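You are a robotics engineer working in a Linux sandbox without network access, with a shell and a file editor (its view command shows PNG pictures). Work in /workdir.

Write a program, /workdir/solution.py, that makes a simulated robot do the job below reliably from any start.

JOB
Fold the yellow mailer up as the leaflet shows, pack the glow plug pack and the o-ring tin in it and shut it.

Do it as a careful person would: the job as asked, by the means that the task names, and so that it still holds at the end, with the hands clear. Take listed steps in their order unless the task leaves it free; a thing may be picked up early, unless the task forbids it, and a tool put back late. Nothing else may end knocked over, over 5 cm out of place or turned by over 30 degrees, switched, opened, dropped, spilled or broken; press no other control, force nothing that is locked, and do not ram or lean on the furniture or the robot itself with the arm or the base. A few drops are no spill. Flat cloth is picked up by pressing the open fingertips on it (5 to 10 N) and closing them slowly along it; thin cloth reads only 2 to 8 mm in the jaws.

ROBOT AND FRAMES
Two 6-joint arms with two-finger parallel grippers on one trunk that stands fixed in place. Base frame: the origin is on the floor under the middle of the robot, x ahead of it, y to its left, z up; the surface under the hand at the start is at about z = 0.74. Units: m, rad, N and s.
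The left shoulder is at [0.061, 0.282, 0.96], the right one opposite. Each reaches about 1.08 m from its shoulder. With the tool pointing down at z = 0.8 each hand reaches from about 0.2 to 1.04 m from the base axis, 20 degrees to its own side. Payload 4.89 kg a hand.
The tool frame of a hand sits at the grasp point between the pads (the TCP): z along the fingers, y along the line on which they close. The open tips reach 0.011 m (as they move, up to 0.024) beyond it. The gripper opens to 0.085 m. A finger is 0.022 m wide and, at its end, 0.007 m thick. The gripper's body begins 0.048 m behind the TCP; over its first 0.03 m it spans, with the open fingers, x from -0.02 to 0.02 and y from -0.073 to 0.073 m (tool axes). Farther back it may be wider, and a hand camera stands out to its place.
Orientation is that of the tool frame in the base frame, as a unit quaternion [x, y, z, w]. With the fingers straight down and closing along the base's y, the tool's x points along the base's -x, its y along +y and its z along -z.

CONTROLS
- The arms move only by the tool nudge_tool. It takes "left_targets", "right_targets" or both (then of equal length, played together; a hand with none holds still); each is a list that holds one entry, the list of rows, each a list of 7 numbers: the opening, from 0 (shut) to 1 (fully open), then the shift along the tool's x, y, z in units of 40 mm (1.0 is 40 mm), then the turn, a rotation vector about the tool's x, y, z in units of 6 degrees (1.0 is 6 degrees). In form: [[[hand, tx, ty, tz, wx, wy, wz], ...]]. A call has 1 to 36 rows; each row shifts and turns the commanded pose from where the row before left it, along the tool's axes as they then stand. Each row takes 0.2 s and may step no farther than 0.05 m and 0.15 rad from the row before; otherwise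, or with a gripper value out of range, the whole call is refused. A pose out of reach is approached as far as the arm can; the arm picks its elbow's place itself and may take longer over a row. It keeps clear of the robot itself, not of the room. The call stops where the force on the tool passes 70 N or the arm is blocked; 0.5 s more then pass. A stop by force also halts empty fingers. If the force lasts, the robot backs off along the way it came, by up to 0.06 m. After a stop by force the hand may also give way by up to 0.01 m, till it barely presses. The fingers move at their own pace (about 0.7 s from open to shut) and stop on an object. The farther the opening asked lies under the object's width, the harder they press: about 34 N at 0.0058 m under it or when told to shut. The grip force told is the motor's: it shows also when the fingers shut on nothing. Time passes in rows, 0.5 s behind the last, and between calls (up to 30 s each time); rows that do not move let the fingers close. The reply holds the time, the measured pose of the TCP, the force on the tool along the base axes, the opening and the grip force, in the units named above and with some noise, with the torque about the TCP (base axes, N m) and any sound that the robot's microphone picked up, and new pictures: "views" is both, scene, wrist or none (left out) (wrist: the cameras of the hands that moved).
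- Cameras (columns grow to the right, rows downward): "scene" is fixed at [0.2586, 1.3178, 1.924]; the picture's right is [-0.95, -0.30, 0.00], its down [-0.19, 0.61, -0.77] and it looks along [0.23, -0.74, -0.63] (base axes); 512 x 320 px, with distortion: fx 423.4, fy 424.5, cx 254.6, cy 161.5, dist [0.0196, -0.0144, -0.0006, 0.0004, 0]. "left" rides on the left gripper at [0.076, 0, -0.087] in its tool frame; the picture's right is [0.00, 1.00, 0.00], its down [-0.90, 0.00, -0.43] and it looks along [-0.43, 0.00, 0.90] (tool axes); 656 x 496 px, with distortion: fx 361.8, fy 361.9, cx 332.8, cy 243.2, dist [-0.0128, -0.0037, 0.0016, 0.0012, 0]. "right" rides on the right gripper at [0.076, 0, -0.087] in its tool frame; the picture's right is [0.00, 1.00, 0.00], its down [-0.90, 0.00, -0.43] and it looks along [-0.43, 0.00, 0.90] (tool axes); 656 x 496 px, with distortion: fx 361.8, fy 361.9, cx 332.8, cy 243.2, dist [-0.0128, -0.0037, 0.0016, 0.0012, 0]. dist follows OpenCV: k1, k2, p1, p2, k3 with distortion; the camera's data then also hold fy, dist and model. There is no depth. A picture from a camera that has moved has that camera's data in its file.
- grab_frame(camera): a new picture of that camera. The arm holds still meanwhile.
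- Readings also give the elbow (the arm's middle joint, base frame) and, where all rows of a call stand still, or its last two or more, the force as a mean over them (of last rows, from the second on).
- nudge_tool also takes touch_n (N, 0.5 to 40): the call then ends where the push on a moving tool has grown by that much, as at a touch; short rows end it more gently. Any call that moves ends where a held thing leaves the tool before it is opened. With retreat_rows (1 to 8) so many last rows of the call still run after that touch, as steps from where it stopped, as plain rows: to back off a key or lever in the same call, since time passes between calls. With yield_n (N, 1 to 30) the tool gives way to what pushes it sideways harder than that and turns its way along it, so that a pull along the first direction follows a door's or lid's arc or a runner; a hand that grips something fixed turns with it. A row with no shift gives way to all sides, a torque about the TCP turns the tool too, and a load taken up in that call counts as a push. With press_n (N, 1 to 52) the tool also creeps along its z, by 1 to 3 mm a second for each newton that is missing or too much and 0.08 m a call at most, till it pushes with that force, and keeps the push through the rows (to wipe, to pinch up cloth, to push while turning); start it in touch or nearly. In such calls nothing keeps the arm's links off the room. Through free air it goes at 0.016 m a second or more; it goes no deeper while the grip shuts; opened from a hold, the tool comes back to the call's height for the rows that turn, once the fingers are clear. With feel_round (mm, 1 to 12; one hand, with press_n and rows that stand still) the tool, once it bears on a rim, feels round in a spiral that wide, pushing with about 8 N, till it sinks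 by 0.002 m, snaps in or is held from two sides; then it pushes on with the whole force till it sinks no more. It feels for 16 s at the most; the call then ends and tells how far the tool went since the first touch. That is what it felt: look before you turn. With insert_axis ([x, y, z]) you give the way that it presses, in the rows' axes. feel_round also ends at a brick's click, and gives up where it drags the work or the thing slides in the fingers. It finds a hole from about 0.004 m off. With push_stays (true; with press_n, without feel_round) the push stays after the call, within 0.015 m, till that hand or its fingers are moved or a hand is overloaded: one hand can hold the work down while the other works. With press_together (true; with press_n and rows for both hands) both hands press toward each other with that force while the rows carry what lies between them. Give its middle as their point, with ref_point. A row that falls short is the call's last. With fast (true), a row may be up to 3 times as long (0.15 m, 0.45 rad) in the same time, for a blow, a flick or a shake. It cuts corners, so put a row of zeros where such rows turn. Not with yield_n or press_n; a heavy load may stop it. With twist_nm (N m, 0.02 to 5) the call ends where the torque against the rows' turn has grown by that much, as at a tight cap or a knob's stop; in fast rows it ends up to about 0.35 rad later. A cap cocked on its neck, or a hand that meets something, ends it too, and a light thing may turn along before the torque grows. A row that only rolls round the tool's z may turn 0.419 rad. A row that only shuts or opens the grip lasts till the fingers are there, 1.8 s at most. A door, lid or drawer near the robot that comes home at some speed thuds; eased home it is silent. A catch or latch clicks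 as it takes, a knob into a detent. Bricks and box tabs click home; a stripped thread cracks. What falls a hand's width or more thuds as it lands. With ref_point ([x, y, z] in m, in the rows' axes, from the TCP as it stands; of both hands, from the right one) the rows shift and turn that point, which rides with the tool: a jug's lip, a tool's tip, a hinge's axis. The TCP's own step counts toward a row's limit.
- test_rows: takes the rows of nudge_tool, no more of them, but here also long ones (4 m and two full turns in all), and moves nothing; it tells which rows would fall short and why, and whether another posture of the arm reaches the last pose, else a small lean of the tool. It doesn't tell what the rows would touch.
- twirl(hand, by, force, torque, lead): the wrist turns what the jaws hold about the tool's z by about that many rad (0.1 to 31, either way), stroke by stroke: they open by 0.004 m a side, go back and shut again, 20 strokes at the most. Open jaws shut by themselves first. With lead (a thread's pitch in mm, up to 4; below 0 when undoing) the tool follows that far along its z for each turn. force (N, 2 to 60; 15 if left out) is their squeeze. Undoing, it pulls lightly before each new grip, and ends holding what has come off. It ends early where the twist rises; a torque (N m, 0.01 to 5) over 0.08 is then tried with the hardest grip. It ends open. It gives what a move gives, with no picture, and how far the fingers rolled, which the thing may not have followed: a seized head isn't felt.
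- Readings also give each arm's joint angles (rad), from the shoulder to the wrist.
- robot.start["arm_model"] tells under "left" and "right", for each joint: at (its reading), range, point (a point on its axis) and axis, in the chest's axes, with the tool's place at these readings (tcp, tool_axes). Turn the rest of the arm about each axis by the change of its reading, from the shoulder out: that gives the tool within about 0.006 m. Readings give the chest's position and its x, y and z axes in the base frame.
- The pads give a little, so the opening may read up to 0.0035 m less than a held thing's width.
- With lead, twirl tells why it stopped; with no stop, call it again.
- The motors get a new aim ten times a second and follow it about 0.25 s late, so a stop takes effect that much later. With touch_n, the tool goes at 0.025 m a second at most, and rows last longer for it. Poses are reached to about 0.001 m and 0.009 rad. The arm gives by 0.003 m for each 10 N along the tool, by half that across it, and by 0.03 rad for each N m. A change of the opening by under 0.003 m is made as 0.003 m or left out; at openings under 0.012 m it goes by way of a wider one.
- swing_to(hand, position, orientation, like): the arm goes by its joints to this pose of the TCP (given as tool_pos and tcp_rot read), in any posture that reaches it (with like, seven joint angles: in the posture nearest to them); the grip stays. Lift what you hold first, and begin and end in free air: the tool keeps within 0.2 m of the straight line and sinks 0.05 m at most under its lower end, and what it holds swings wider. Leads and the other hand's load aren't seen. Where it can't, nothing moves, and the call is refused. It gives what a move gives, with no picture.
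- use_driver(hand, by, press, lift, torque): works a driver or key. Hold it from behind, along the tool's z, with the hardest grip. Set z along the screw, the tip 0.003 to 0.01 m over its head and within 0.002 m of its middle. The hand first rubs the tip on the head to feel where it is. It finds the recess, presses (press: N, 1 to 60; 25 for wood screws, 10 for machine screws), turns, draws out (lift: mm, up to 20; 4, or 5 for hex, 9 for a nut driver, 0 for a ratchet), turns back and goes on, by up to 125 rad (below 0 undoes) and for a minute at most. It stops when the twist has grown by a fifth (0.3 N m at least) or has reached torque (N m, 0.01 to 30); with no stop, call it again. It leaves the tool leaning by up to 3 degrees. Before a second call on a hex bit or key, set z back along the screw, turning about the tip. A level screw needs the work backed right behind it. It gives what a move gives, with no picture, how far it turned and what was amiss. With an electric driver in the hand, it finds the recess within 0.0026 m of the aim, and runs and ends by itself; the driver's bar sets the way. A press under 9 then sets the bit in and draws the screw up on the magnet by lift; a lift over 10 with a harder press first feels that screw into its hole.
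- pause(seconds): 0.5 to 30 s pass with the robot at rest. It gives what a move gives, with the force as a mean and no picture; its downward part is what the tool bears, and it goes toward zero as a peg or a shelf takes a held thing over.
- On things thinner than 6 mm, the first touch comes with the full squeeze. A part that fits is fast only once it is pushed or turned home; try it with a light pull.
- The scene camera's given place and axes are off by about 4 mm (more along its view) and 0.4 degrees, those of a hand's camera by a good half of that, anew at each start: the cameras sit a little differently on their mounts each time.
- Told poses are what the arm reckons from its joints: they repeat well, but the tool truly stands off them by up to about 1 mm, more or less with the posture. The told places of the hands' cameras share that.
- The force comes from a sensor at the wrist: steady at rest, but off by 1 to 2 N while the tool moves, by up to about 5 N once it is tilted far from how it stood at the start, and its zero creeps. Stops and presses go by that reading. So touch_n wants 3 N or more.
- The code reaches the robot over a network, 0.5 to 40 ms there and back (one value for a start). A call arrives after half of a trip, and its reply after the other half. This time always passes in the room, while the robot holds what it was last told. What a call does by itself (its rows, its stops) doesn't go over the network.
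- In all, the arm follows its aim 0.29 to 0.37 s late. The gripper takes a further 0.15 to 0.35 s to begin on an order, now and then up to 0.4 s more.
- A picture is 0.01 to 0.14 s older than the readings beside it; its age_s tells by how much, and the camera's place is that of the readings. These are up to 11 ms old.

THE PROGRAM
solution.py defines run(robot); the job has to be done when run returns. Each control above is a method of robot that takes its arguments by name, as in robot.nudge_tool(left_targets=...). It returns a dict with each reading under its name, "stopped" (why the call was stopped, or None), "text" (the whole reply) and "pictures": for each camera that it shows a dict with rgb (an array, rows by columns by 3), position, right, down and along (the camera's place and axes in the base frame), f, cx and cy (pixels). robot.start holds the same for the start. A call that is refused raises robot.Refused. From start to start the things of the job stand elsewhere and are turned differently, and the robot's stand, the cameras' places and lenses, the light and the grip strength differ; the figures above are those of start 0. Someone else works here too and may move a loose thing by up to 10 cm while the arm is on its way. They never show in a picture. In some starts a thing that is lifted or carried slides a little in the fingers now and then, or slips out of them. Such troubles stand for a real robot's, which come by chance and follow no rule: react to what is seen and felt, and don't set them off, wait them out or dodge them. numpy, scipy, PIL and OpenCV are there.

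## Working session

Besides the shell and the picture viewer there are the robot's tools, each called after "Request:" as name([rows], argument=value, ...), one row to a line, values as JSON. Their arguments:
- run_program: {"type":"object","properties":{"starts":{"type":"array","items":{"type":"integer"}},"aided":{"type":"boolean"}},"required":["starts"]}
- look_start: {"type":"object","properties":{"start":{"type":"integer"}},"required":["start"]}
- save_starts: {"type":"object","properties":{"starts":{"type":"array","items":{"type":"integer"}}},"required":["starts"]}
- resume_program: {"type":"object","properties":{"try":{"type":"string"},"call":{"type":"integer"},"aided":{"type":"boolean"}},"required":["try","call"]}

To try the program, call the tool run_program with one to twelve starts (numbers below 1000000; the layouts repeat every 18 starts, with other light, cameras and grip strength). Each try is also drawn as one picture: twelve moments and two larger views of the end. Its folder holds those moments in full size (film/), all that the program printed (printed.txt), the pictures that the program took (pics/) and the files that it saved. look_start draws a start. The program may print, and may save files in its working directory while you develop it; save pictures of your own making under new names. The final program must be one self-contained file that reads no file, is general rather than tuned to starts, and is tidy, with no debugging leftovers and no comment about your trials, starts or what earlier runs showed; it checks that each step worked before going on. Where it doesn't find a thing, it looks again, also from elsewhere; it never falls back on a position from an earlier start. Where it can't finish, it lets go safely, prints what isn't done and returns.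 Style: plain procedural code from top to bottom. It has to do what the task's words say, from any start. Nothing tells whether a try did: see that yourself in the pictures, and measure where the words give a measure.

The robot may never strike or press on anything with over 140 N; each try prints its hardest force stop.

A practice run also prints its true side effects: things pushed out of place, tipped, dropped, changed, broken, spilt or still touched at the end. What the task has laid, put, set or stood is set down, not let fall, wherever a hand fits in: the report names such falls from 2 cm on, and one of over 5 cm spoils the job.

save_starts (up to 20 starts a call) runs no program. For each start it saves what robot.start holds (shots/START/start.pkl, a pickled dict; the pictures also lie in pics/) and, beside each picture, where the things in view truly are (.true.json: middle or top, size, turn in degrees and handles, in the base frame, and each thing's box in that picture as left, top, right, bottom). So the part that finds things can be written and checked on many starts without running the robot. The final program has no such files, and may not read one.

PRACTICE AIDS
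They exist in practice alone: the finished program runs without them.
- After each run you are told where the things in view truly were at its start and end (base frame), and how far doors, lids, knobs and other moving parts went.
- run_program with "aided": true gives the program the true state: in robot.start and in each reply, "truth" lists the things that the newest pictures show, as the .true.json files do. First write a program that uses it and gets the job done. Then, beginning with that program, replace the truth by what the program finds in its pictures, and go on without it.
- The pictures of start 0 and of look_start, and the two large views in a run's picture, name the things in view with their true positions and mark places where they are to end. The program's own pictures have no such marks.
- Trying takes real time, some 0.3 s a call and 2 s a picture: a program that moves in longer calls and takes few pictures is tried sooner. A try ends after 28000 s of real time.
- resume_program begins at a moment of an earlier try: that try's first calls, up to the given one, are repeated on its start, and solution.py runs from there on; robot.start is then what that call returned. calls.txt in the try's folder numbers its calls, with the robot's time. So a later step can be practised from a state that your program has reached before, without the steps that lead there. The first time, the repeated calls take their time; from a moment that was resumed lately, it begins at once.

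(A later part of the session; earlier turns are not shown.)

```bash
    play({h: [(pivot + tip @ (position - pivot), tip @ axes, S['gap'][h]) for tip in turns]})


def roll_side_wall(side):
    """Raise a side wall and roll its inner half over the ears, down between the open jaws."""
    def rising(angle):
        normal = np.array([-sind(angle), 0, cosd(angle)])
        point = np.array([83.3 + radius * cosd(angle), -8, 1.4 + radius * sind(angle)])
        return mirror(side, touching(point - 1.4 * normal, normal, 0, np.interp(angle, [20, 90], [45, 15]), np.interp(angle, [20, 60], [0, -13])))

    def rolling(angle):
        normal = np.array([-cosd(angle), 0, -sind(angle)])
        point = np.array([83.3 - 6.9 * sind(angle / 2) - 38 * sind(angle), -8, 60.4 + 6.9 * cosd(angle / 2) + 38 * cosd(angle)])
        return mirror(side, touching(point - 1.4 * normal, normal, 0, np.interp(angle, [0, 60], [15, 0]), -13, np.interp(angle, [20, 70], [0, 55])))

    h, est = hand(side), S['est']
    # A wall that has been rolled before stays curled and does not reach as far.
    radius = np.interp(est['top', side] + est['inner', side], [40, 110], [105, 75])
    go(h, mirror(side, [240, 0, 100, 0, 45, 0, 0]), mirror(side, [240, 0, 11, 0, 45, 0, 0]))
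    rock(side, 8)
    go(h, mirror(side, [195, 0, 11, 0, 45, 0, 0]), step=10)
    rock(side, -8)
    go(h, *[rising(angle) for angle in range(15, 91, 5)], step=12)
    go(h, *[rolling(angle) for angle in range(10, 81, 10)], step=5)
    show('over', h)  #dev
    go(h, *[astride(side, *stage) for stage in ((46, 101, 66), (46, 101, 50), (46, 87, 45), (48, 86, 20), (58, 85.5, 18))], step=4)


def latch_side_wall(side, depth):
    """With the jaws astride the wall: pinch its halves together, draw them down and press on its top."""
    h = hand(side)
    go(h, *[astride(side, inner, 85, 18) for inner in (62, 66, 70, 74, 77, 77, 77, 77)])
    show('pinch', h)  #dev
    go(h, astride(side, 77, 85, 9), step=1.5)
    let_go(h, 36, 60)
    go(h, *[astride(side, 80, 80, 76)] * 4, astride(side, 80, 80, 66))
    go(h, astride(side, 80, 80, 64 - depth), step=1.5)
    show('pressed', h)  #dev
    go(h, astride(side, 80, 80, 90))


def fold_side_wall(side):
    h, holder, est = hand(side), hand(-side), S['est']
    second = est['wall', -side] > WALL_LOCKED
    if second:
        grip_side_wall(-side)
    else:
        grip_back_ear(-side)
    clicks = S['clicks']
    roll_side_wall(side)
    latch_side_wall(side, 5.5)
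    for depth in (8, 11):
        if S['clicks'] == clicks:
            go(h, *[astride(side, 52, 92, 80)] * 3, astride(side, 52, 92, 18), step=8)
            latch_side_wall(side, depth)
    if second:
        # The finished box is set back from the table's edge.
        back = max(S['edge'] + 110 - est['x'], 0)
        shift(holder, S['axes'].T @ [back, 0, 0], step=10)
        est['x'] += back
    let_go(holder, 36)
    est.update({'front': 89, 'back': 89.5, ('wall', side): 90, ('top', side): 88, ('inner', side): 92,
                ('front ear', side): 90, ('back ear', side): 90})


# ---------------------------------------------------------------- the lid

def hold_box():
    press_on('right', (83, -34, 62), 0, 57, 0, 18, approach=30)


def bend_flap():
    start = grip_flap(-1)
    hold_box()
    play({'left': [on_flap(-1, angle, 0) for angle in np.linspace(start, 86, 18)[1:]]})
    call('pause', seconds=5)
    show('bent', 'left', 'right')  #dev
    play({'left': [on_flap(-1, angle, 0) for angle in range(80, 49, -5)]})
    let_go('left', 40, 70)
    lift_off('right')
    S['est']['flap'] = 48


def on_lid(lid, radius, out=1.4):
    """A point on the outer face of the lid, which has come down by that angle."""
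    return np.array([0, 51.4 - radius * sind(lid) + out * cosd(lid), 60.8 + radius * cosd(lid) + out * sind(lid)])


def finger_at(which, point, lean, gap):
    """The left hand with the tip of its front (-1) or rear (+1) finger at a point."""
    return np.array([*(point - which * gap / 2 * np.array([0, cosd(lean), -sind(lean)])), -90, 0, lean, gap])


def shut_lid():
    """Squeeze the flap toward the lid between the open fingers, lead it in behind the front wall and press the lid home."""
    def front_finger(lid, flap, radius, gap):
        angle = lid + flap
        point = on_lid(lid, 99.2, 0) + [0, -radius * sind(angle) + 1.4 * cosd(angle), radius * cosd(angle) + 1.4 * sind(angle)]
        return finger_at(-1, point, 32.5 - lid, gap)

    def rear_finger(lid, lean, gap):
        return finger_at(1, on_lid(lid, 65), lean, gap)

    lid, flap = max(S['est']['lid'], 0), S['est']['flap']
    if lid < 64:
        hold_box()
        first = front_finger(lid, flap, 44, 64)
        go('left', [0, -10, 270, -90, 0, -10, 64], moved(first, (0, 15, 50)), moved(first, (0, 0, 10)))
        go('left', *[front_finger(lid, angle, 44, 64) for angle in np.linspace(flap, 95, 6)], step=5)
        go('left', front_finger(lid, 105, 42, 58), front_finger(lid, 112, 38, 48), *[front_finger(lid, 115, 34, 39)] * 3, step=3)
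        show('squeezed', 'left', 'right')  #dev
        go('left', *[front_finger(angle, 115, 34, 39) for angle in np.linspace(lid, max(lid, 26), 6)], step=5)
        show('lid', 'left', 'right')  #dev
        # The holding hand leaves before the wing comes down past it.
        shift('right', (50, 0, 40), step=15)
        settle('right')
        go('left', *[front_finger(angle, 115, 34, 39) for angle in np.linspace(max(lid, 26), 65, 9)], step=5)
        show('lid', 'left')  #dev
        go('left', rear_finger(66, -26, 45), rear_finger(68, -18, 55), rear_finger(72, -14, 60), step=4)
    else:
        go('left', moved(rear_finger(lid, -10, 60), (0, 0, 90)), moved(rear_finger(lid, -10, 60), (0, 0, 6)))
    go('left', *[rear_finger(angle, -10, 60) for angle in np.linspace(max(lid, 74), 92, 9)], step=4)
    call('pause', seconds=4)
    show('shut', 'left')  #dev
    shift('left', (0, 0, 90), step=15)
    S['est'].update(lid=90, flap=90)
EOF
cat > main.py <<'EOF'


# ---------------------------------------------------------------- the job

# The least angles at which a part counts as folded.
WALL_RAISED, EAR_FOLDED, WALL_LOCKED, WING_FOLDED, FLAP_BENT, LID_SHUT = 66, 64, 84, 76, 36, 86.5


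def fold(what, action, least, *parts, also=()):
    """Do a step until these parts are seen folded at least that far. The parts in also are measured when it has failed."""
    for _ in range(4):
        try:
            action()
        except Slip as slip:
            say('slip', slip)  #dev
            withdraw()
        look(*parts)
        if all(S['est'][name] >= least for name in parts):
            return
        if also:
            look(*parts, *also)
    raise Failed(f'{what} did not stay folded')


def find_table():
    (S['edge'], S['square']), shots = search('edge of the table', find_edge, least=2)
    S['est'] = find_blank(shots) or search('mailer', find_blank)[0]
    keep('edge', shots)  #dev
    calibrate()
    S['edge'], S['square'] = find_edge(shots) or (S['edge'], S['square'])
    say('edge', round(S['edge'], 1), round(S['square'], 1))  #dev


def run(robot):
    S.update(robot=robot, reply=robot.start, est=first_estimate(), items={}, clicks=0, carrying=False)
    S.update(told={h: measured(h) for h in HANDS}, gap={h: float(np.clip(width(h), 0, 85)) for h in HANDS})
    left_to_do = ['folding the mailer up', 'packing the glow plug pack', 'packing the o-ring tin', 'shutting the mailer']
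    try:
        find_table()
        clear_table()
        position_blank(6)
        calibrate()

        fold('the back wall', raise_back_wall, WALL_RAISED, 'back')
        fold('the front wall', raise_front_wall, WALL_RAISED, 'front')
        for side in (1, -1):
            fold('an ear', lambda: fold_ears(side), EAR_FOLDED, ('back ear', side), ('front ear', side))
        for side in (-1, 1):
            fold('a side wall', lambda: fold_side_wall(side), WALL_LOCKED, ('wall', side), also=[('top', side), ('inner', side), 'back'])
        left_to_do.pop(0)

        place = pack('glow plug pack', (0, -10), 20, (8, 12))
        left_to_do.pop(0)
        pack('o-ring tin', (place[0], place[1] + 2), 37, (25, 14))
        left_to_do.pop(0)

        for side in (-1, 1):
            fold('a wing of the lid', lambda: fold_wing(side), WING_FOLDED, ('wing', side))
        fold('the tuck flap', bend_flap, FLAP_BENT, 'flap')
        fold('the lid', shut_lid, LID_SHUT, 'lid', also=['flap'])
        print('The mailer is folded, packed and shut.')
    except (Failed, Slip, robot.Refused) as trouble:
        withdraw()
        print(f'Stopped: {trouble}. Not done: {", ".join(left_to_do)}.')
EOF
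cat > mk.sh <<'EOF'
cd /workdir
if [ "$1" = final ]; then
  cat core.py see.py ops.py main.py | grep -v '#dev$' | sed 's/except Slip as slip:/except Slip:/' > solution.py
else
  cat core.py see.py dev.py ops.py main.py $1 > solution.py
fi
python -m py_compile solution.py
EOF
sh mk.sh; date
```

```text
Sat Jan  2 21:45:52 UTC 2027
```

Request:
run_program(starts=[2,15], aided=true)

```text
start 2: the program ran to its end; ended at 690 s after 337 calls; force stops 0; side effects: none; picture: runs/030_start2/film.png
truly, at the start (base frame, m): yellow mailer middle [0.774, -0.042, 0.741], turned -28.0 degrees; glow plug pack middle [0.842, 0.278, 0.748], turned 177.0 degrees; yellow mailer inside top [0.776, -0.039, 0.743], turned -28.0 degrees; o-ring tin middle [0.583, -0.308, 0.748], turned -119.0 degrees; yellow mailer front wall middle [0.736, -0.114, 0.741], turned to 0.0 degrees (shut 90.0, open 0.0); yellow mailer left front ear middle [0.646, -0.065, 0.741], turned to -0.0 degrees (shut 90.0, open 0.0); yellow mailer right front ear middle [0.828, -0.16, 0.741], turned to -0.0 degrees (shut 90.0, open 0.0); yellow mailer left inner wall middle [0.617, 0.041, 0.741], turned to -0.0 degrees (shut 90.0, open 0.0); yellow mailer left lid wing middle [0.766, 0.143, 0.741], turned to 0.0 degrees (shut 90.0, open 0.0); yellow mailer left outer wall middle [0.674, 0.01, 0.741], turned to -0.0 degrees (shut 90.0, open 0.0); yellow mailer left back ear middle [0.72, 0.076, 0.741], turned to 0.0 degrees (shut 90.0, open 0.0); yellow mailer left wall top middle [0.645, 0.026, 0.741], turned to -0.0 degrees (shut 90.0, open 0.0); yellow mailer right outer wall middle [0.874, -0.095, 0.741], turned to -0.0 degrees (shut 90.0, open 0.0); yellow mailer right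 wall top middle [0.903, -0.11, 0.741], turned to -0.0 degrees (shut 90.0, open 0.0); yellow mailer right inner wall middle [0.931, -0.125, 0.741], turned to -0.0 degrees (shut 90.0, open 0.0); yellow mailer lid middle [0.849, 0.1, 0.741], turned to -0.0 degrees (shut 90.0, open 0.0)
truly, at the end (base frame, m): yellow mailer left wall top middle [0.607, 0.078, 0.801], turned to 80.0 degrees (shut 90.0, open 0.0); yellow mailer right wall top middle [0.61, -0.082, 0.8], turned to 91.2 degrees (shut 90.0, open 0.0); yellow mailer right lid wing middle [0.61, -0.074, 0.778], turned to 88.9 degrees (shut 90.0, open 0.0); yellow mailer left lid wing middle [0.608, 0.071, 0.778], turned to 88.9 degrees (shut 90.0, open 0.0); yellow mailer right outer wall middle [0.61, -0.085, 0.771], turned to 89.5 degrees (shut 90.0, open 0.0); yellow mailer left outer wall middle [0.607, 0.082, 0.771], turned to 89.6 degrees (shut 90.0, open 0.0); yellow mailer left inner wall middle [0.608, 0.075, 0.773], turned to 99.2 degrees (shut 90.0, open 0.0); yellow mailer right inner wall middle [0.61, -0.078, 0.772], turned to 88.1 degrees (shut 90.0, open 0.0); yellow mailer lid middle [0.609, -0.002, 0.8], turned to 90.0 degrees (shut 90.0, open 0.0); yellow mailer tuck flap middle [0.56, -0.002, 0.773], turned to 89.6 degrees (shut 90.0, open 0.0); yellow mailer front wall middle [0.557, -0.002, 0.771], turned to 89.4 degrees (shut 90.0, open 0.0); yellow mailer back wall middle [0.659, -0.001, 0.771], turned to 91.0 degrees (shut 90.0, open 0.0)
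truly, parts that move: yellow mailer front wall turns from 90 (shut) to 0 (open) degrees: 0 at the start, -2.5 to 137.1 on the way, 89.4 at the end; yellow mailer left front ear turns from 90 (shut) to 0 (open) degrees: -0 at the start, -4.8 to 146.3 on the way, 89.5 at the end; yellow mailer right front ear turns from 90 (shut) to 0 (open) degrees: -0 at the start, -4.8 to 146 on the way, 89.4 at the end; yellow mailer left inner wall turns from 90 (shut) to 0 (open) degrees: -0 at the start, -0 to 110 on the way, 99.2 at the end; yellow mailer left lid wing turns from 90 (shut) to 0 (open) degrees: 0 at the start, 0 to 148.7 on the way, 88.9 at the end; yellow mailer left outer wall turns from 90 (shut) to 0 (open) degrees: -0 at the start, -0 to 90.2 on the way, 89.6 at the end; yellow mailer left back ear turns from 90 (shut) to 0 (open) degrees: 0 at the start, -2.6 to 138.2 on the way, 89.5 at the end; yellow mailer left wall top turns from 90 (shut) to 0 (open) degrees: -0 at the start, -0 to 81.8 on the way, 80 at the end
The mailer is folded, packed and shut.

start 15: the program ran to its end; ended at 689 s after 339 calls; force stops 0; side effects: none; picture: runs/030_start15/film.png
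truly, at the start (base frame, m): yellow mailer middle [0.759, 0.137, 0.741], turned 86.0 degrees; glow plug pack middle [0.665, 0.439, 0.748], turned 56.0 degrees; yellow mailer inside top [0.755, 0.137, 0.743], turned 86.0 degrees; o-ring tin middle [0.697, -0.168, 0.748], turned 117.0 degrees; yellow mailer left lid wing middle [0.593, 0.055, 0.741], turned to 0.0 degrees (shut 90.0, open 0.0); yellow mailer right lid wing middle [0.606, 0.241, 0.741], turned to 0.0 degrees (shut 90.0, open 0.0); yellow mailer left back ear middle [0.673, 0.04, 0.741], turned to 0.0 degrees (shut 90.0, open 0.0); yellow mailer left inner wall middle [0.747, -0.041, 0.741], turned to -0.0 degrees (shut 90.0, open 0.0); yellow mailer tuck flap middle [0.524, 0.153, 0.741], turned to -0.0 degrees (shut 90.0, open 0.0); yellow mailer left wall top middle [0.749, -0.009, 0.741], turned to -0.0 degrees (shut 90.0, open 0.0); yellow mailer right back ear middle [0.687, 0.245, 0.741], turned to 0.0 degrees (shut 90.0, open 0.0); yellow mailer left outer wall middle [0.751, 0.024, 0.741], turned to -0.0 degrees (shut 90.0, open 0.0); yellow mailer lid middle [0.599, 0.148, 0.741], turned to -0.0 degrees (shut 90.0, open 0.0); yellow mailer back wall middle [0.678, 0.142, 0.741], turned to -0.0 degrees (shut 90.0, open 0.0); yellow mailer right inner wall middle [0.772, 0.314, 0.741], turned to -0.0 degrees (shut 90.0, open 0.0); yellow mailer right wall top middle [0.77, 0.282, 0.741], turned to -0.0 degrees (shut 90.0, open 0.0)
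truly, at the end (base frame, m): yellow mailer right wall top middle [0.569, -0.075, 0.8], turned to 94.8 degrees (shut 90.0, open 0.0); yellow mailer left wall top middle [0.55, 0.084, 0.801], turned to 87.5 degrees (shut 90.0, open 0.0); yellow mailer right lid wing middle [0.568, -0.068, 0.778], turned to 88.9 degrees (shut 90.0, open 0.0); yellow mailer right outer wall middle [0.569, -0.079, 0.771], turned to 89.6 degrees (shut 90.0, open 0.0); yellow mailer left lid wing middle [0.551, 0.076, 0.778], turned to 88.9 degrees (shut 90.0, open 0.0); yellow mailer left outer wall middle [0.549, 0.087, 0.771], turned to 89.5 degrees (shut 90.0, open 0.0); yellow mailer right inner wall middle [0.568, -0.072, 0.771], turned to 84.5 degrees (shut 90.0, open 0.0); yellow mailer left inner wall middle [0.55, 0.08, 0.772], turned to 91.8 degrees (shut 90.0, open 0.0); yellow mailer lid middle [0.56, 0.004, 0.8], turned to 89.9 degrees (shut 90.0, open 0.0); yellow mailer tuck flap middle [0.511, -0.001, 0.773], turned to 89.7 degrees (shut 90.0, open 0.0); yellow mailer front wall middle [0.508, -0.002, 0.771], turned to 89.3 degrees (shut 90.0, open 0.0); yellow mailer back wall middle [0.61, 0.01, 0.771], turned to 91.1 degrees (shut 90.0, open 0.0)
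truly, parts that move: yellow mailer left lid wing turns from 90 (shut) to 0 (open) degrees: 0 at the start, 0 to 148.5 on the way, 88.9 at the end; yellow mailer right lid wing turns from 90 (shut) to 0 (open) degrees: 0 at the start, 0 to 150.2 on the way, 88.9 at the end; yellow mailer left back ear turns from 90 (shut) to 0 (open) degrees: 0 at the start, -3.8 to 142.5 on the way, 89.5 at the end; yellow mailer left inner wall turns from 90 (shut) to 0 (open) degrees: -0 at the start, -0 to 103.9 on the way, 91.8 at the end; yellow mailer tuck flap turns from 90 (shut) to 0 (open) degrees: -0 at the start, -0 to 116.1 on the way, 89.7 at the end; yellow mailer left wall top turns from 90 (shut) to 0 (open) degrees: -0 at the start, -0 to 91.8 on the way, 87.5 at the end; yellow mailer right back ear turns from 90 (shut) to 0 (open) degrees: 0 at the start, -3.8 to 138.3 on the way, 89.5 at the end; yellow mailer left outer wall turns from 90 (shut) to 0 (open) degrees: -0 at the start, -0 to 90.3 on the way, 89.5 at the end
The mailer is folded, packed and shut.
```

```bash
cd /workdir; ls -d runs/03*; for r in runs/030*; do cut -c1-140 $r/log.txt; done
```

```text
runs/030_start15
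runs/030_start2
[15] calibrated 0.94 759 136 86 [ 0.2 -0.7  0.1 -1.3]
[15] edge 448.8 -90.0
[21] table 759 136 86 [-0.2 -0.9  0.1 -1.3]
[29] o-ring tin [ 698.  -167.2  116.6] grip 52.8 17.4
[40] table 759 136 86 [-0.4 -0.8  0.1 -1.3]
[50] dragged 574 -11 34 [-0.9 -0.7  0.2 -1.3]
[59] dragged 547 -9 -10 [-0.2 -0.3 -0.  -1.3]
[68] dragged 536 -2 -59 [-0.4 -0.4 -0.2 -1.3]
[77] dragged 536 -1 -84 [-0.3 -1.   0.6 -1.3]
[86] dragged 511 -0 -89 [-0.5 -1.4  0.2 -1.3]
[95] calibrated 0.95 512 0 -89 [-0.1 -0.7  0.2 -2.2]
[113] crease 144.5 r:[ 5 19 36] F[1.  4.7 5.3] w0.0 back=136 lid=-8 lbe=-4 rbe=-4
[120] look 0.90 509 3 -87 back=78/79 [-0.4 -0.3  0.3 -2.2]
[134] crease 149.5 r:[ 19 -22  32] F[ 0.4 -2.3  5.4] w0.0 front=141 back=78 lfe=-12 rfe=-12
[141] look 0.89 513 3 -85 front=82/84 [ 1.   0.   0.2 -2.2]
[149] swung r:[52 19 21] F[ 0.3 -0.2 -3.4] w0.0 back=79 rbe=138
[154] swung r:[ 52 -20  21] F[-0.2  0.5 -3.3] w0.0 back=76 rfe=149 rbe=81
[161] look 0.89 514 4 -85 rbe=80/81 rfe=82/87 [ 0.3 -0.6  0.3 -2.2]
[169] swung l:[-53  20  21] F[-0.4  1.2  0.9] w0.0 back=71 lbe=141 rbe=81
[174] swung l:[-53 -18  21] F[-0.1  2.4  1.1] w0.0 back=71 lfe=144 lbe=82 rbe=81
[181] look 0.83 513 4 -84 lbe=84/82 lfe=84/84 [ 0.3 -0.   0.6 -2.2]
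[193] over l:[-75   4  76] F[0.9 0.8 2.7] w55.2 lt=63 li=12 rfe=87
[195] pinch l:[-80   4  18] F[6.5 2.6 0.7] w10.1 lt=76 li=104 rfe=87
[196] heard click
[201] pressed l:[-79   4  64] F[ 0.6 -1.9 14. ] w0.0 rfe=87
[208] look 0.85 513 4 -83 lwa=92/90 [ 0.8  0.1 -0.4 -2.2]
[219] over r:[75  3 76] F[-0.6  1.2  1.3] w55.7 rt=64 ri=12
[220] stopped: stopped in row 19 (right hand): the held thing left the tool; the commanded pose is now th
[222] pinch r:[81  3 18] F[-0.4  0.4  1.8] w9.6 rt=74 ri=106
[223] heard click
[228] pressed r:[79  4 64] F[ 0.7 -0.4 12.2] w0.0
[236] look 0.77 559 5 -84 rwa=88/90 [ 0.8  0.4  0.4 -2.2]
[244] glow plug pack [664.5 439.9  56.3] grip 41.5 8.0
[248] down l:[ 1 -9 17] F[0.3 0.7 0.8] w41.5
[253] look 0.81 557 6 -83 [ 2.1  0.6  0.5 -2.2]
[256] glow plug pack inside [ -0.2 -12.2 180.6]
[264] o-ring tin [ 698.8 -345.     0. ] grip 52.8 16.4
[268] down r:[-1 -9 26] F[-0.4  0.3 -0.7] w52.8
[273] look 0.84 557 5 -83 [ 1.7  0.2  0.6 -2.2]
[276] o-ring tin inside [ -4.7 -10.  173.4]
[283] swung l:[-43  19 128] F[-0.5  1.2  1.5] w0.0 lwi=148
[291] look 0.77 557 6 -83 lwi=92/87 [ 1.   0.7 -0.2 -2.2]
[298] swung r:[ 42  20 128] F[-0.5 -1.1 -4.4] w0.0 rwi=150
[306] look 0.80 557 5 -83 rwi=87/88 [ 1.3  0.1 -0.1 -2.2]
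[315] bent l:[  0  41 162] F[6.4 3.1 4.8] w3.1 r:[ 71 -33  67] F[-1.8  1.9 16.2] w0.0 flap=85 rt=95 ri=84
[323] look 0.80 561 6 -83 flap=51/48 [ 1.6  0.6 -0.1 -2.2]
[329] squeezed l:[  0  36 136] F[-2.4 -1.1 -0.5] w40.1 r:[ 72 -33  67] F[-0.2 -2.7 18. ] w0.0 flap=113 rt=95 ri=84
[330] lid l:[ -1   5 123] F[-0.8  1.6  1.3] w40.1 r:[ 72 -33  67] F[-0.2 -2.5 18. ] w0.0 lid=21 flap=115 rt=95 ri=84
[332] lid l:[ -1 -23  80] F[2.8 1.6 4.1] w40.3 lid=61 flap=116 rt=95 ri=84
[335] shut l:[ -1 -42  55] F[0.  0.4 2.7] w60.5 rt=95 ri=84
[339] look 0.74 560 4 -83 lid=92/90 [ 0.8  0.1  0.3 -2.2]
[15] calibrated 0.96 775 -42 -28 [ 0.7 -0.1  0.3 -0.5]
[15] edge 498.8 -90.0
[21] table 775 -42 -28 [ 1.1  0.2  0.3 -0.5]
[29] glow plug pack [842.5 276.2   0. ] grip 41.8 11.1
[42] o-ring tin [ 585.  -307.5    0. ] grip 53.3 19.5
[53] table 775 -42 -28 [ 1.5 -0.3  0.3 -0.5]
[62] dragged 592 -18 -78 [ 1.6 -0.3 -0.1 -0.5]
[71] dragged 563 -2 -88 [ 1.1 -0.1  0.4 -0.5]
[80] dragged 558 -1 -89 [ 0.6 -0.  -0.1 -0.5]
[89] calibrated 0.93 558 -0 -89 [ 1.1  0.7 -0.2 -0.6]
[106] crease 142.0 r:[ 5 21 36] F[1.  4.1 4. ] w0.0 back=136 lid=-5 lbe=-3 rbe=-3
[113] look 0.90 557 1 -88 back=78/78 [ 0.7  0.8 -0.2 -0.6]
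[124] crease 142.0 r:[ 19 -23  36] F[ 0.  -2.3  5.6] w0.0 front=137 back=78 lfe=-5 rfe=-5
[131] look 0.91 560 1 -86 front=80/81 [ 1.1  0.7 -0.5 -0.6]
[139] swung r:[54 19 21] F[ 2.  -0.6  0.3] w0.0 back=72 rbe=136
[144] swung r:[ 53 -19  21] F[2.  0.5 0.5] w0.0 back=72 rfe=146 rbe=79
[151] look 0.91 561 2 -86 rbe=78/79 rfe=81/85 [ 1.1  0.8 -0.3 -0.6]
[159] swung l:[-52  20  22] F[ 0.7 -0.6 -0.4] w0.0 back=73 lbe=136 rfe=85 rbe=79
[164] swung l:[-52 -19  22] F[ 0.5 -0.  -0.2] w0.0 back=72 lfe=145 lbe=79 rfe=85 rbe=79
[171] look 0.90 562 -1 -87 lbe=81/79 lfe=82/85 [ 0.5 -0.2  0.4 -0.6]
[183] over l:[-75   3  77] F[0.4 0.8 3. ] w55.4 lt=60 li=12 rfe=85
[185] pinch l:[-79   3  19] F[6.  2.3 0.2] w9.7 lt=70 li=110 rfe=85
[191] pressed l:[-80   3  65] F[-1.  -2.  13.5] w0.0 lt=77 li=102 rfe=85
[194] pinch l:[-80   4  18] F[ 5.4  1.1 -0.3] w9.4 lt=75 li=105 rfe=85
[200] heard click
[200] pressed l:[-79   3  65] F[ 0.5 -3.3 19.5] w0.0 lt=81 li=98 rfe=85
[207] look 0.86 564 -2 -87 lwa=92/90 [ 1.5  0.  -0.4 -0.6]
[218] over r:[75  3 77] F[-0.2 -0.5  1.7] w55.1 lt=81 li=99 rt=63 ri=12
[220] pinch r:[81  3 18] F[-3.1 -0.2  1.3] w9.7 lt=81 li=99 rt=75 ri=105
[221] heard click
[226] pressed r:[79  3 64] F[ 0.1 -4.9 12.5] w0.0 lt=81 li=99
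[234] look 0.80 608 -2 -87 rwa=88/90 [ 1.1  0.6 -0.5 -0.6]
[242] glow plug pack [827.5 378.8   0. ] grip 41.8 10.5
[246] down l:[  0 -10  17] F[ 0.1 -0.2 -1.7] w41.8 lt=80 li=99
[251] look 0.86 606 -2 -88 [ 1.6  1.3  0.1 -0.6]
[254] glow plug pack inside [  1.7 -11.5 180.3]
[262] o-ring tin [ 582.5 -346.2   45. ] grip 52.9 20.1
[266] down r:[ 1 -8 27] F[ 0.2 -0.2 -0.2] w52.9 lt=80 li=99
[271] look 0.85 606 -2 -88 [ 1.7  1.5 -0.2 -0.6]
[274] o-ring tin inside [ -0.6  -9.4 178.2]
[281] swung l:[-43  20 128] F[ 0.9 -0.9 -0.2] w0.0 lwi=149 lt=80 li=99
[289] look 0.79 607 -1 -88 lwi=90/87 [ 1.5  0.8 -0.5 -0.6]
[296] swung r:[ 43  19 128] F[ 2.5 -1.3  0.4] w0.0 lt=80 rwi=148
[304] look 0.78 607 0 -89 rwi=87/87 [ 0.9  1.3 -0.8 -0.6]
[313] bent l:[  1  39 162] F[ 2.4 -1.7  0.5] w2.9 r:[ 72 -33  68] F[-1.2  0.9 18.7] w0.0 lid=2 flap=84 lt=80 rwi=87
[321] look 0.72 610 -2 -89 flap=51/48 [ 1.8  0.5 -0.4 -0.6]
[327] squeezed l:[  0  36 136] F[-0.8 -2.3  2.6] w40.0 r:[ 71 -34  68] F[ 1.4 -2.6 17.1] w0.0 flap=113 lt=80 rwi=87
[328] lid l:[  0   4 122] F[1.2 1.1 1.9] w40.3 r:[ 71 -34  68] F[ 1.6 -2.8 17. ] w0.0 lid=21 flap=115 lt=80 rwi=87
[330] lid l:[  0 -24  79] F[ 0.5 -1.9  2.5] w39.6 lid=62 flap=115 lt=80 li=99
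[333] shut l:[  0 -43  55] F[ 1.4 -0.7  2. ] w60.8 lt=80 li=99
[337] look 0.74 610 -2 -89 lid=88/90 [ 0.8  0.1 -0.1 -0.6]
```

```bash
cd /workdir && ls && wc -l core.py see.py ops.py main.py dev.py && cat mk.sh && cat core.py
```

```text
__pycache__
core.py
dev.py
lib0.py
lib1.py
main.py
mk.sh
mont.py
old
ops.py
ops_old.py
pics
runs
see.py
shots
solution.py
start0
t1.py
tmp
tools.py
  255 core.py
  328 see.py
  590 ops.py
   64 main.py
   46 dev.py
 1283 total
cd /workdir
if [ "$1" = final ]; then
  cat core.py see.py ops.py main.py | grep -v '#dev$' | sed 's/except Slip as slip:/except Slip:/' > solution.py
else
  cat core.py see.py dev.py ops.py main.py $1 > solution.py
fi
python -m py_compile solution.py
"""Fold the yellow mailer, pack the glow plug pack and the o-ring tin in it, and shut it.

Lengths are in mm and angles in degrees. Moves are written in a work frame, mostly the mailer's: its origin lies on the
table under the middle of the box's floor, X runs to the right, Y toward the lid and Z up. Side -1 is left, +1 is right.
A waypoint is [X, Y, Z, roll, lean_x, lean_y, gap]: the point between the fingertips, the turn of the hand about the
vertical (at 0 the jaws close along X and the camera is toward -Y), the lean of its body toward X and Y, and the opening.
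"""
import re

import cv2
import numpy as np
from scipy.spatial.transform import Rotation
from scipy.stats import siegelslopes

HANDS = ('left', 'right')
TABLE = 740.0
UP = np.array([0, 0, 1.0])
ITEMS = {'glow plug pack': ('blue', 118, 42), 'o-ring tin': ('red', 54, 54)}

# What the program knows as it goes: readings, commanded poses, the work frame and the estimate of the mailer.
S = {}


class Slip(Exception):
    """A move did not go as planned; the step can be tried again."""


class Failed(Exception):
    """The job cannot be finished."""


# ---------------------------------------------------------------- geometry

def sind(angle):
    return np.sin(np.radians(angle))


def cosd(angle):
    return np.cos(np.radians(angle))


def atand(y, x):
    return np.degrees(np.arctan2(y, x))


def wrap(angle):
    return (angle + 180) % 360 - 180


def turn(vector):
    return Rotation.from_rotvec(np.radians(np.array(vector, float))).as_matrix()


def hand(side):
    return 'right' if side > 0 else 'left'


def set_frame(x, y, yaw):
    S.update(origin=np.array([x, y, TABLE]), yaw=yaw, axes=turn([0, 0, yaw]))


def robot_frame():
    set_frame(0, 0, -90)


def mailer_frame():
    set_frame(S['est']['x'], S['est']['y'], S['est']['yaw'])


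def in_frame(place):
    """A place (x, y, direction) of the base frame in the work frame."""
    return np.array([*S['axes'][:2, :2].T @ (np.array(place[:2]) - S['origin'][:2]), place[2] - S['yaw']])


def finger_reach(gap):
    """How far the fingertips stand beyond the TCP."""
    return np.interp(gap, [0, 8, 17, 34, 51, 68, 85], [23.9, 24.6, 24.6, 23.3, 20.9, 16.9, 11.1])


def attitude(roll, lean_x, lean_y):
    return turn([-lean_y, lean_x, 0]) @ turn([0, 0, roll]) @ np.array([[0, -1, 0], [-1, 0, 0], [0, 0, -1.0]])


def to_pose(way):
    """A waypoint as the TCP's position and axes in the base frame, and the gap."""
    axes = S['axes'] @ attitude(*way[3:6])
    return S['origin'] + S['axes'] @ np.array(way[:3], float) - axes[:, 2] * finger_reach(way[6]), axes, way[6]


def to_way(position, axes, gap):
    local = S['axes'].T @ axes
    back = -local[:, 2]
    slant = np.hypot(*back[:2])
    lean = atand(slant, back[2]) * back[:2] / max(slant, 1e-9)
    lens = turn([lean[1], -lean[0], 0]) @ local[:, 0]
    tip = S['axes'].T @ (position + axes[:, 2] * finger_reach(gap) - S['origin'])
    return np.array([*tip, atand(lens[0], -lens[1]), *lean, gap])


def moved(way, step):
    return np.array(way, float) + [*step, 0, 0, 0, 0]


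def mirror(side, way):
    """A waypoint that is written for the right side, on this side."""
    return np.array(way, float) * [side, 1, 1, side, side, 1, 1]


def touching(point, normal, roll, lean_x, lean_y, gap=0):
    """The waypoint at which the part of the fingertips that leads along the normal lies at the point."""
    corners = np.array([[a * x, b * (gap / 2 + y), z] for x, y, z in ((11, 6.2, 0), (7, 12.5, -5.5))
                        for a in (1, -1) for b in (1, -1)]) @ attitude(roll, lean_x, lean_y).T
    lead = corners @ normal
    return np.array([*(point - corners[lead > lead.max() - 0.05].mean(0)), roll, lean_x, lean_y, gap])


# ---------------------------------------------------------------- moving

def call(control, **arguments):
    reply = getattr(S['robot'], control)(**arguments)
    note(reply)  #dev
    if control != 'grab_frame':
        S['reply'] = reply
        S['clicks'] += 'click' in str(reply.get('heard'))
    return reply


def measured(h):
    return 1000 * np.array(S['reply'][h + '_tool_pos'], float), Rotation.from_quat(S['reply'][h + '_tcp_rot']).as_matrix()


def force(h):
    return S['axes'].T @ np.array(S['reply'][h + '_contact_force'], float)


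def width(h):
    return 1000 * S['reply'][h + '_width']


def aim(h):
    """The waypoint that a hand was last told to go to."""
    return to_way(*S['told'][h], S['gap'][h])


def where(h):
    return to_way(*measured(h), S['gap'][h])


def settle(*hands):
    """In free air: take the commanded pose from the readings."""
    for h in hands:
        S['told'][h] = measured(h)


def play(poses, **options):
    """Run through a list of poses for each hand that moves. Raises Slip where something stops the move."""
    done, total = 0, len(next(iter(poses.values())))
    while done < total:
        part = {h: line[done:done + 36] for h, line in poses.items()}
        rows = {h + '_targets': [[[b[2] / 85, *(a[1].T @ (b[0] - a[0]) / 40),
                                   *(Rotation.from_matrix(a[1].T @ b[1]).as_rotvec(degrees=True) / 6)]
                                  for a, b in zip([S['told'][h]] + line, line)]] for h, line in part.items()}
        why = call('nudge_tool', **rows, **options)['stopped']
        row = re.search(r'row (\d+)', why or '')
        count = int(np.clip(int(row[1]) if row else 36, 1, min(36, total - done)))
        for h, line in part.items():
            position, axes, S['gap'][h] = line[count - 1]
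            if why:
                position, read = measured(h)
                axes = axes if Rotation.from_matrix(axes.T @ read).magnitude() < 0.015 else read
            S['told'][h] = position, axes
        # Card that slides between the jaws is reported as a lost load; that matters only while an item is carried.
        if why and (S['carrying'] or 'left the tool' not in why):
            raise Slip(why)
        done += max(count - 1, 1) if why else count


def move(ways, step=35, **options):
    """Take one or both hands through their waypoints, by at most step mm a row."""
    here = {h: aim(h) for h in ways}
    poses = {h: [] for h in ways}
    for goals in zip(*ways.values()):
        goals = dict(zip(ways, np.array(goals, float)))
        rows = 1
        for h in ways:
            change = goals[h] - here[h]
            lean = np.hypot(change[4], change[5])
            rows = max(rows, int(np.ceil(max((np.linalg.norm(change[:3]) + 0.4 * lean) / step, (lean + abs(change[3])) / 7.5))))
        for h in ways:
            poses[h] += [to_pose(here[h] + (goals[h] - here[h]) * i / rows) for i in range(1, rows + 1)]
        here = goals
    play(poses, **options)


def go(h, *ways, **options):
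    move({h: ways}, **options)


def both(way):
    move({hand(side): [mirror(side, way)] for side in (-1, 1)})


def shift(h, by, **options):
    go(h, moved(aim(h), by), **options)


def stand(h, gap, rows=3, **options):
    """Keep the TCP still while the fingers go to this gap."""
    S['gap'][h] = gap
    call('nudge_tool', **{h + '_targets': [[[gap / 85, 0, 0, 0, 0, 0, 0]] * rows]}, **options)


def press_on(h, point, roll, lean_x, lean_y, newton, approach):
    """Hold the work down at a point with the shut fingertips, until this hand is moved again."""
    way = touching(point + 4 * UP, -UP, roll, lean_x, lean_y)
    go(h, moved(way, (0, 0, approach)))
    go(h, way, touch_n=15)
    stand(h, 0, 8, press_n=newton, push_stays=True, insert_axis=list(S['told'][h][1].T @ -UP))
    if where(h)[2] < way[2] - 12:
        raise Slip('there was nothing to hold down')


def lift_off(h):
    shift(h, (0, 0, 30), step=15)
    settle(h)


def pinch(h, above, around, shut, thickness):
    """Come down around a wall of card and shut the jaws on it."""
    go(h, above)
    go(h, around, touch_n=10)
    go(h, shut, shut, step=1)
    stand(h, 0)
    if abs(width(h) - thickness) > 1.5 + 0.15 * thickness:
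        raise Slip(f'the jaws missed the card ({width(h):.1f} mm)')


def let_go(h, gap, back=90):
    """Take the load off a hand, open it and draw it back along its axis."""
    shift(h, (0, 0, where(h)[2] - aim(h)[2]))
    stand(h, gap, 4)
    shift(h, -back * S['axes'].T @ S['told'][h][1][:, 2])
    settle(h)


def withdraw():
    """Free both hands from whatever they are doing and raise them."""
    S['carrying'] = False
    for h in HANDS:
        try:
            if where(h)[2] < 225:
                let_go(h, min(max(width(h) + 12, 30), 85))
                shift(h, (0, 0, max(260 - aim(h)[2], 0)))
        except Slip:
            settle(h)
```

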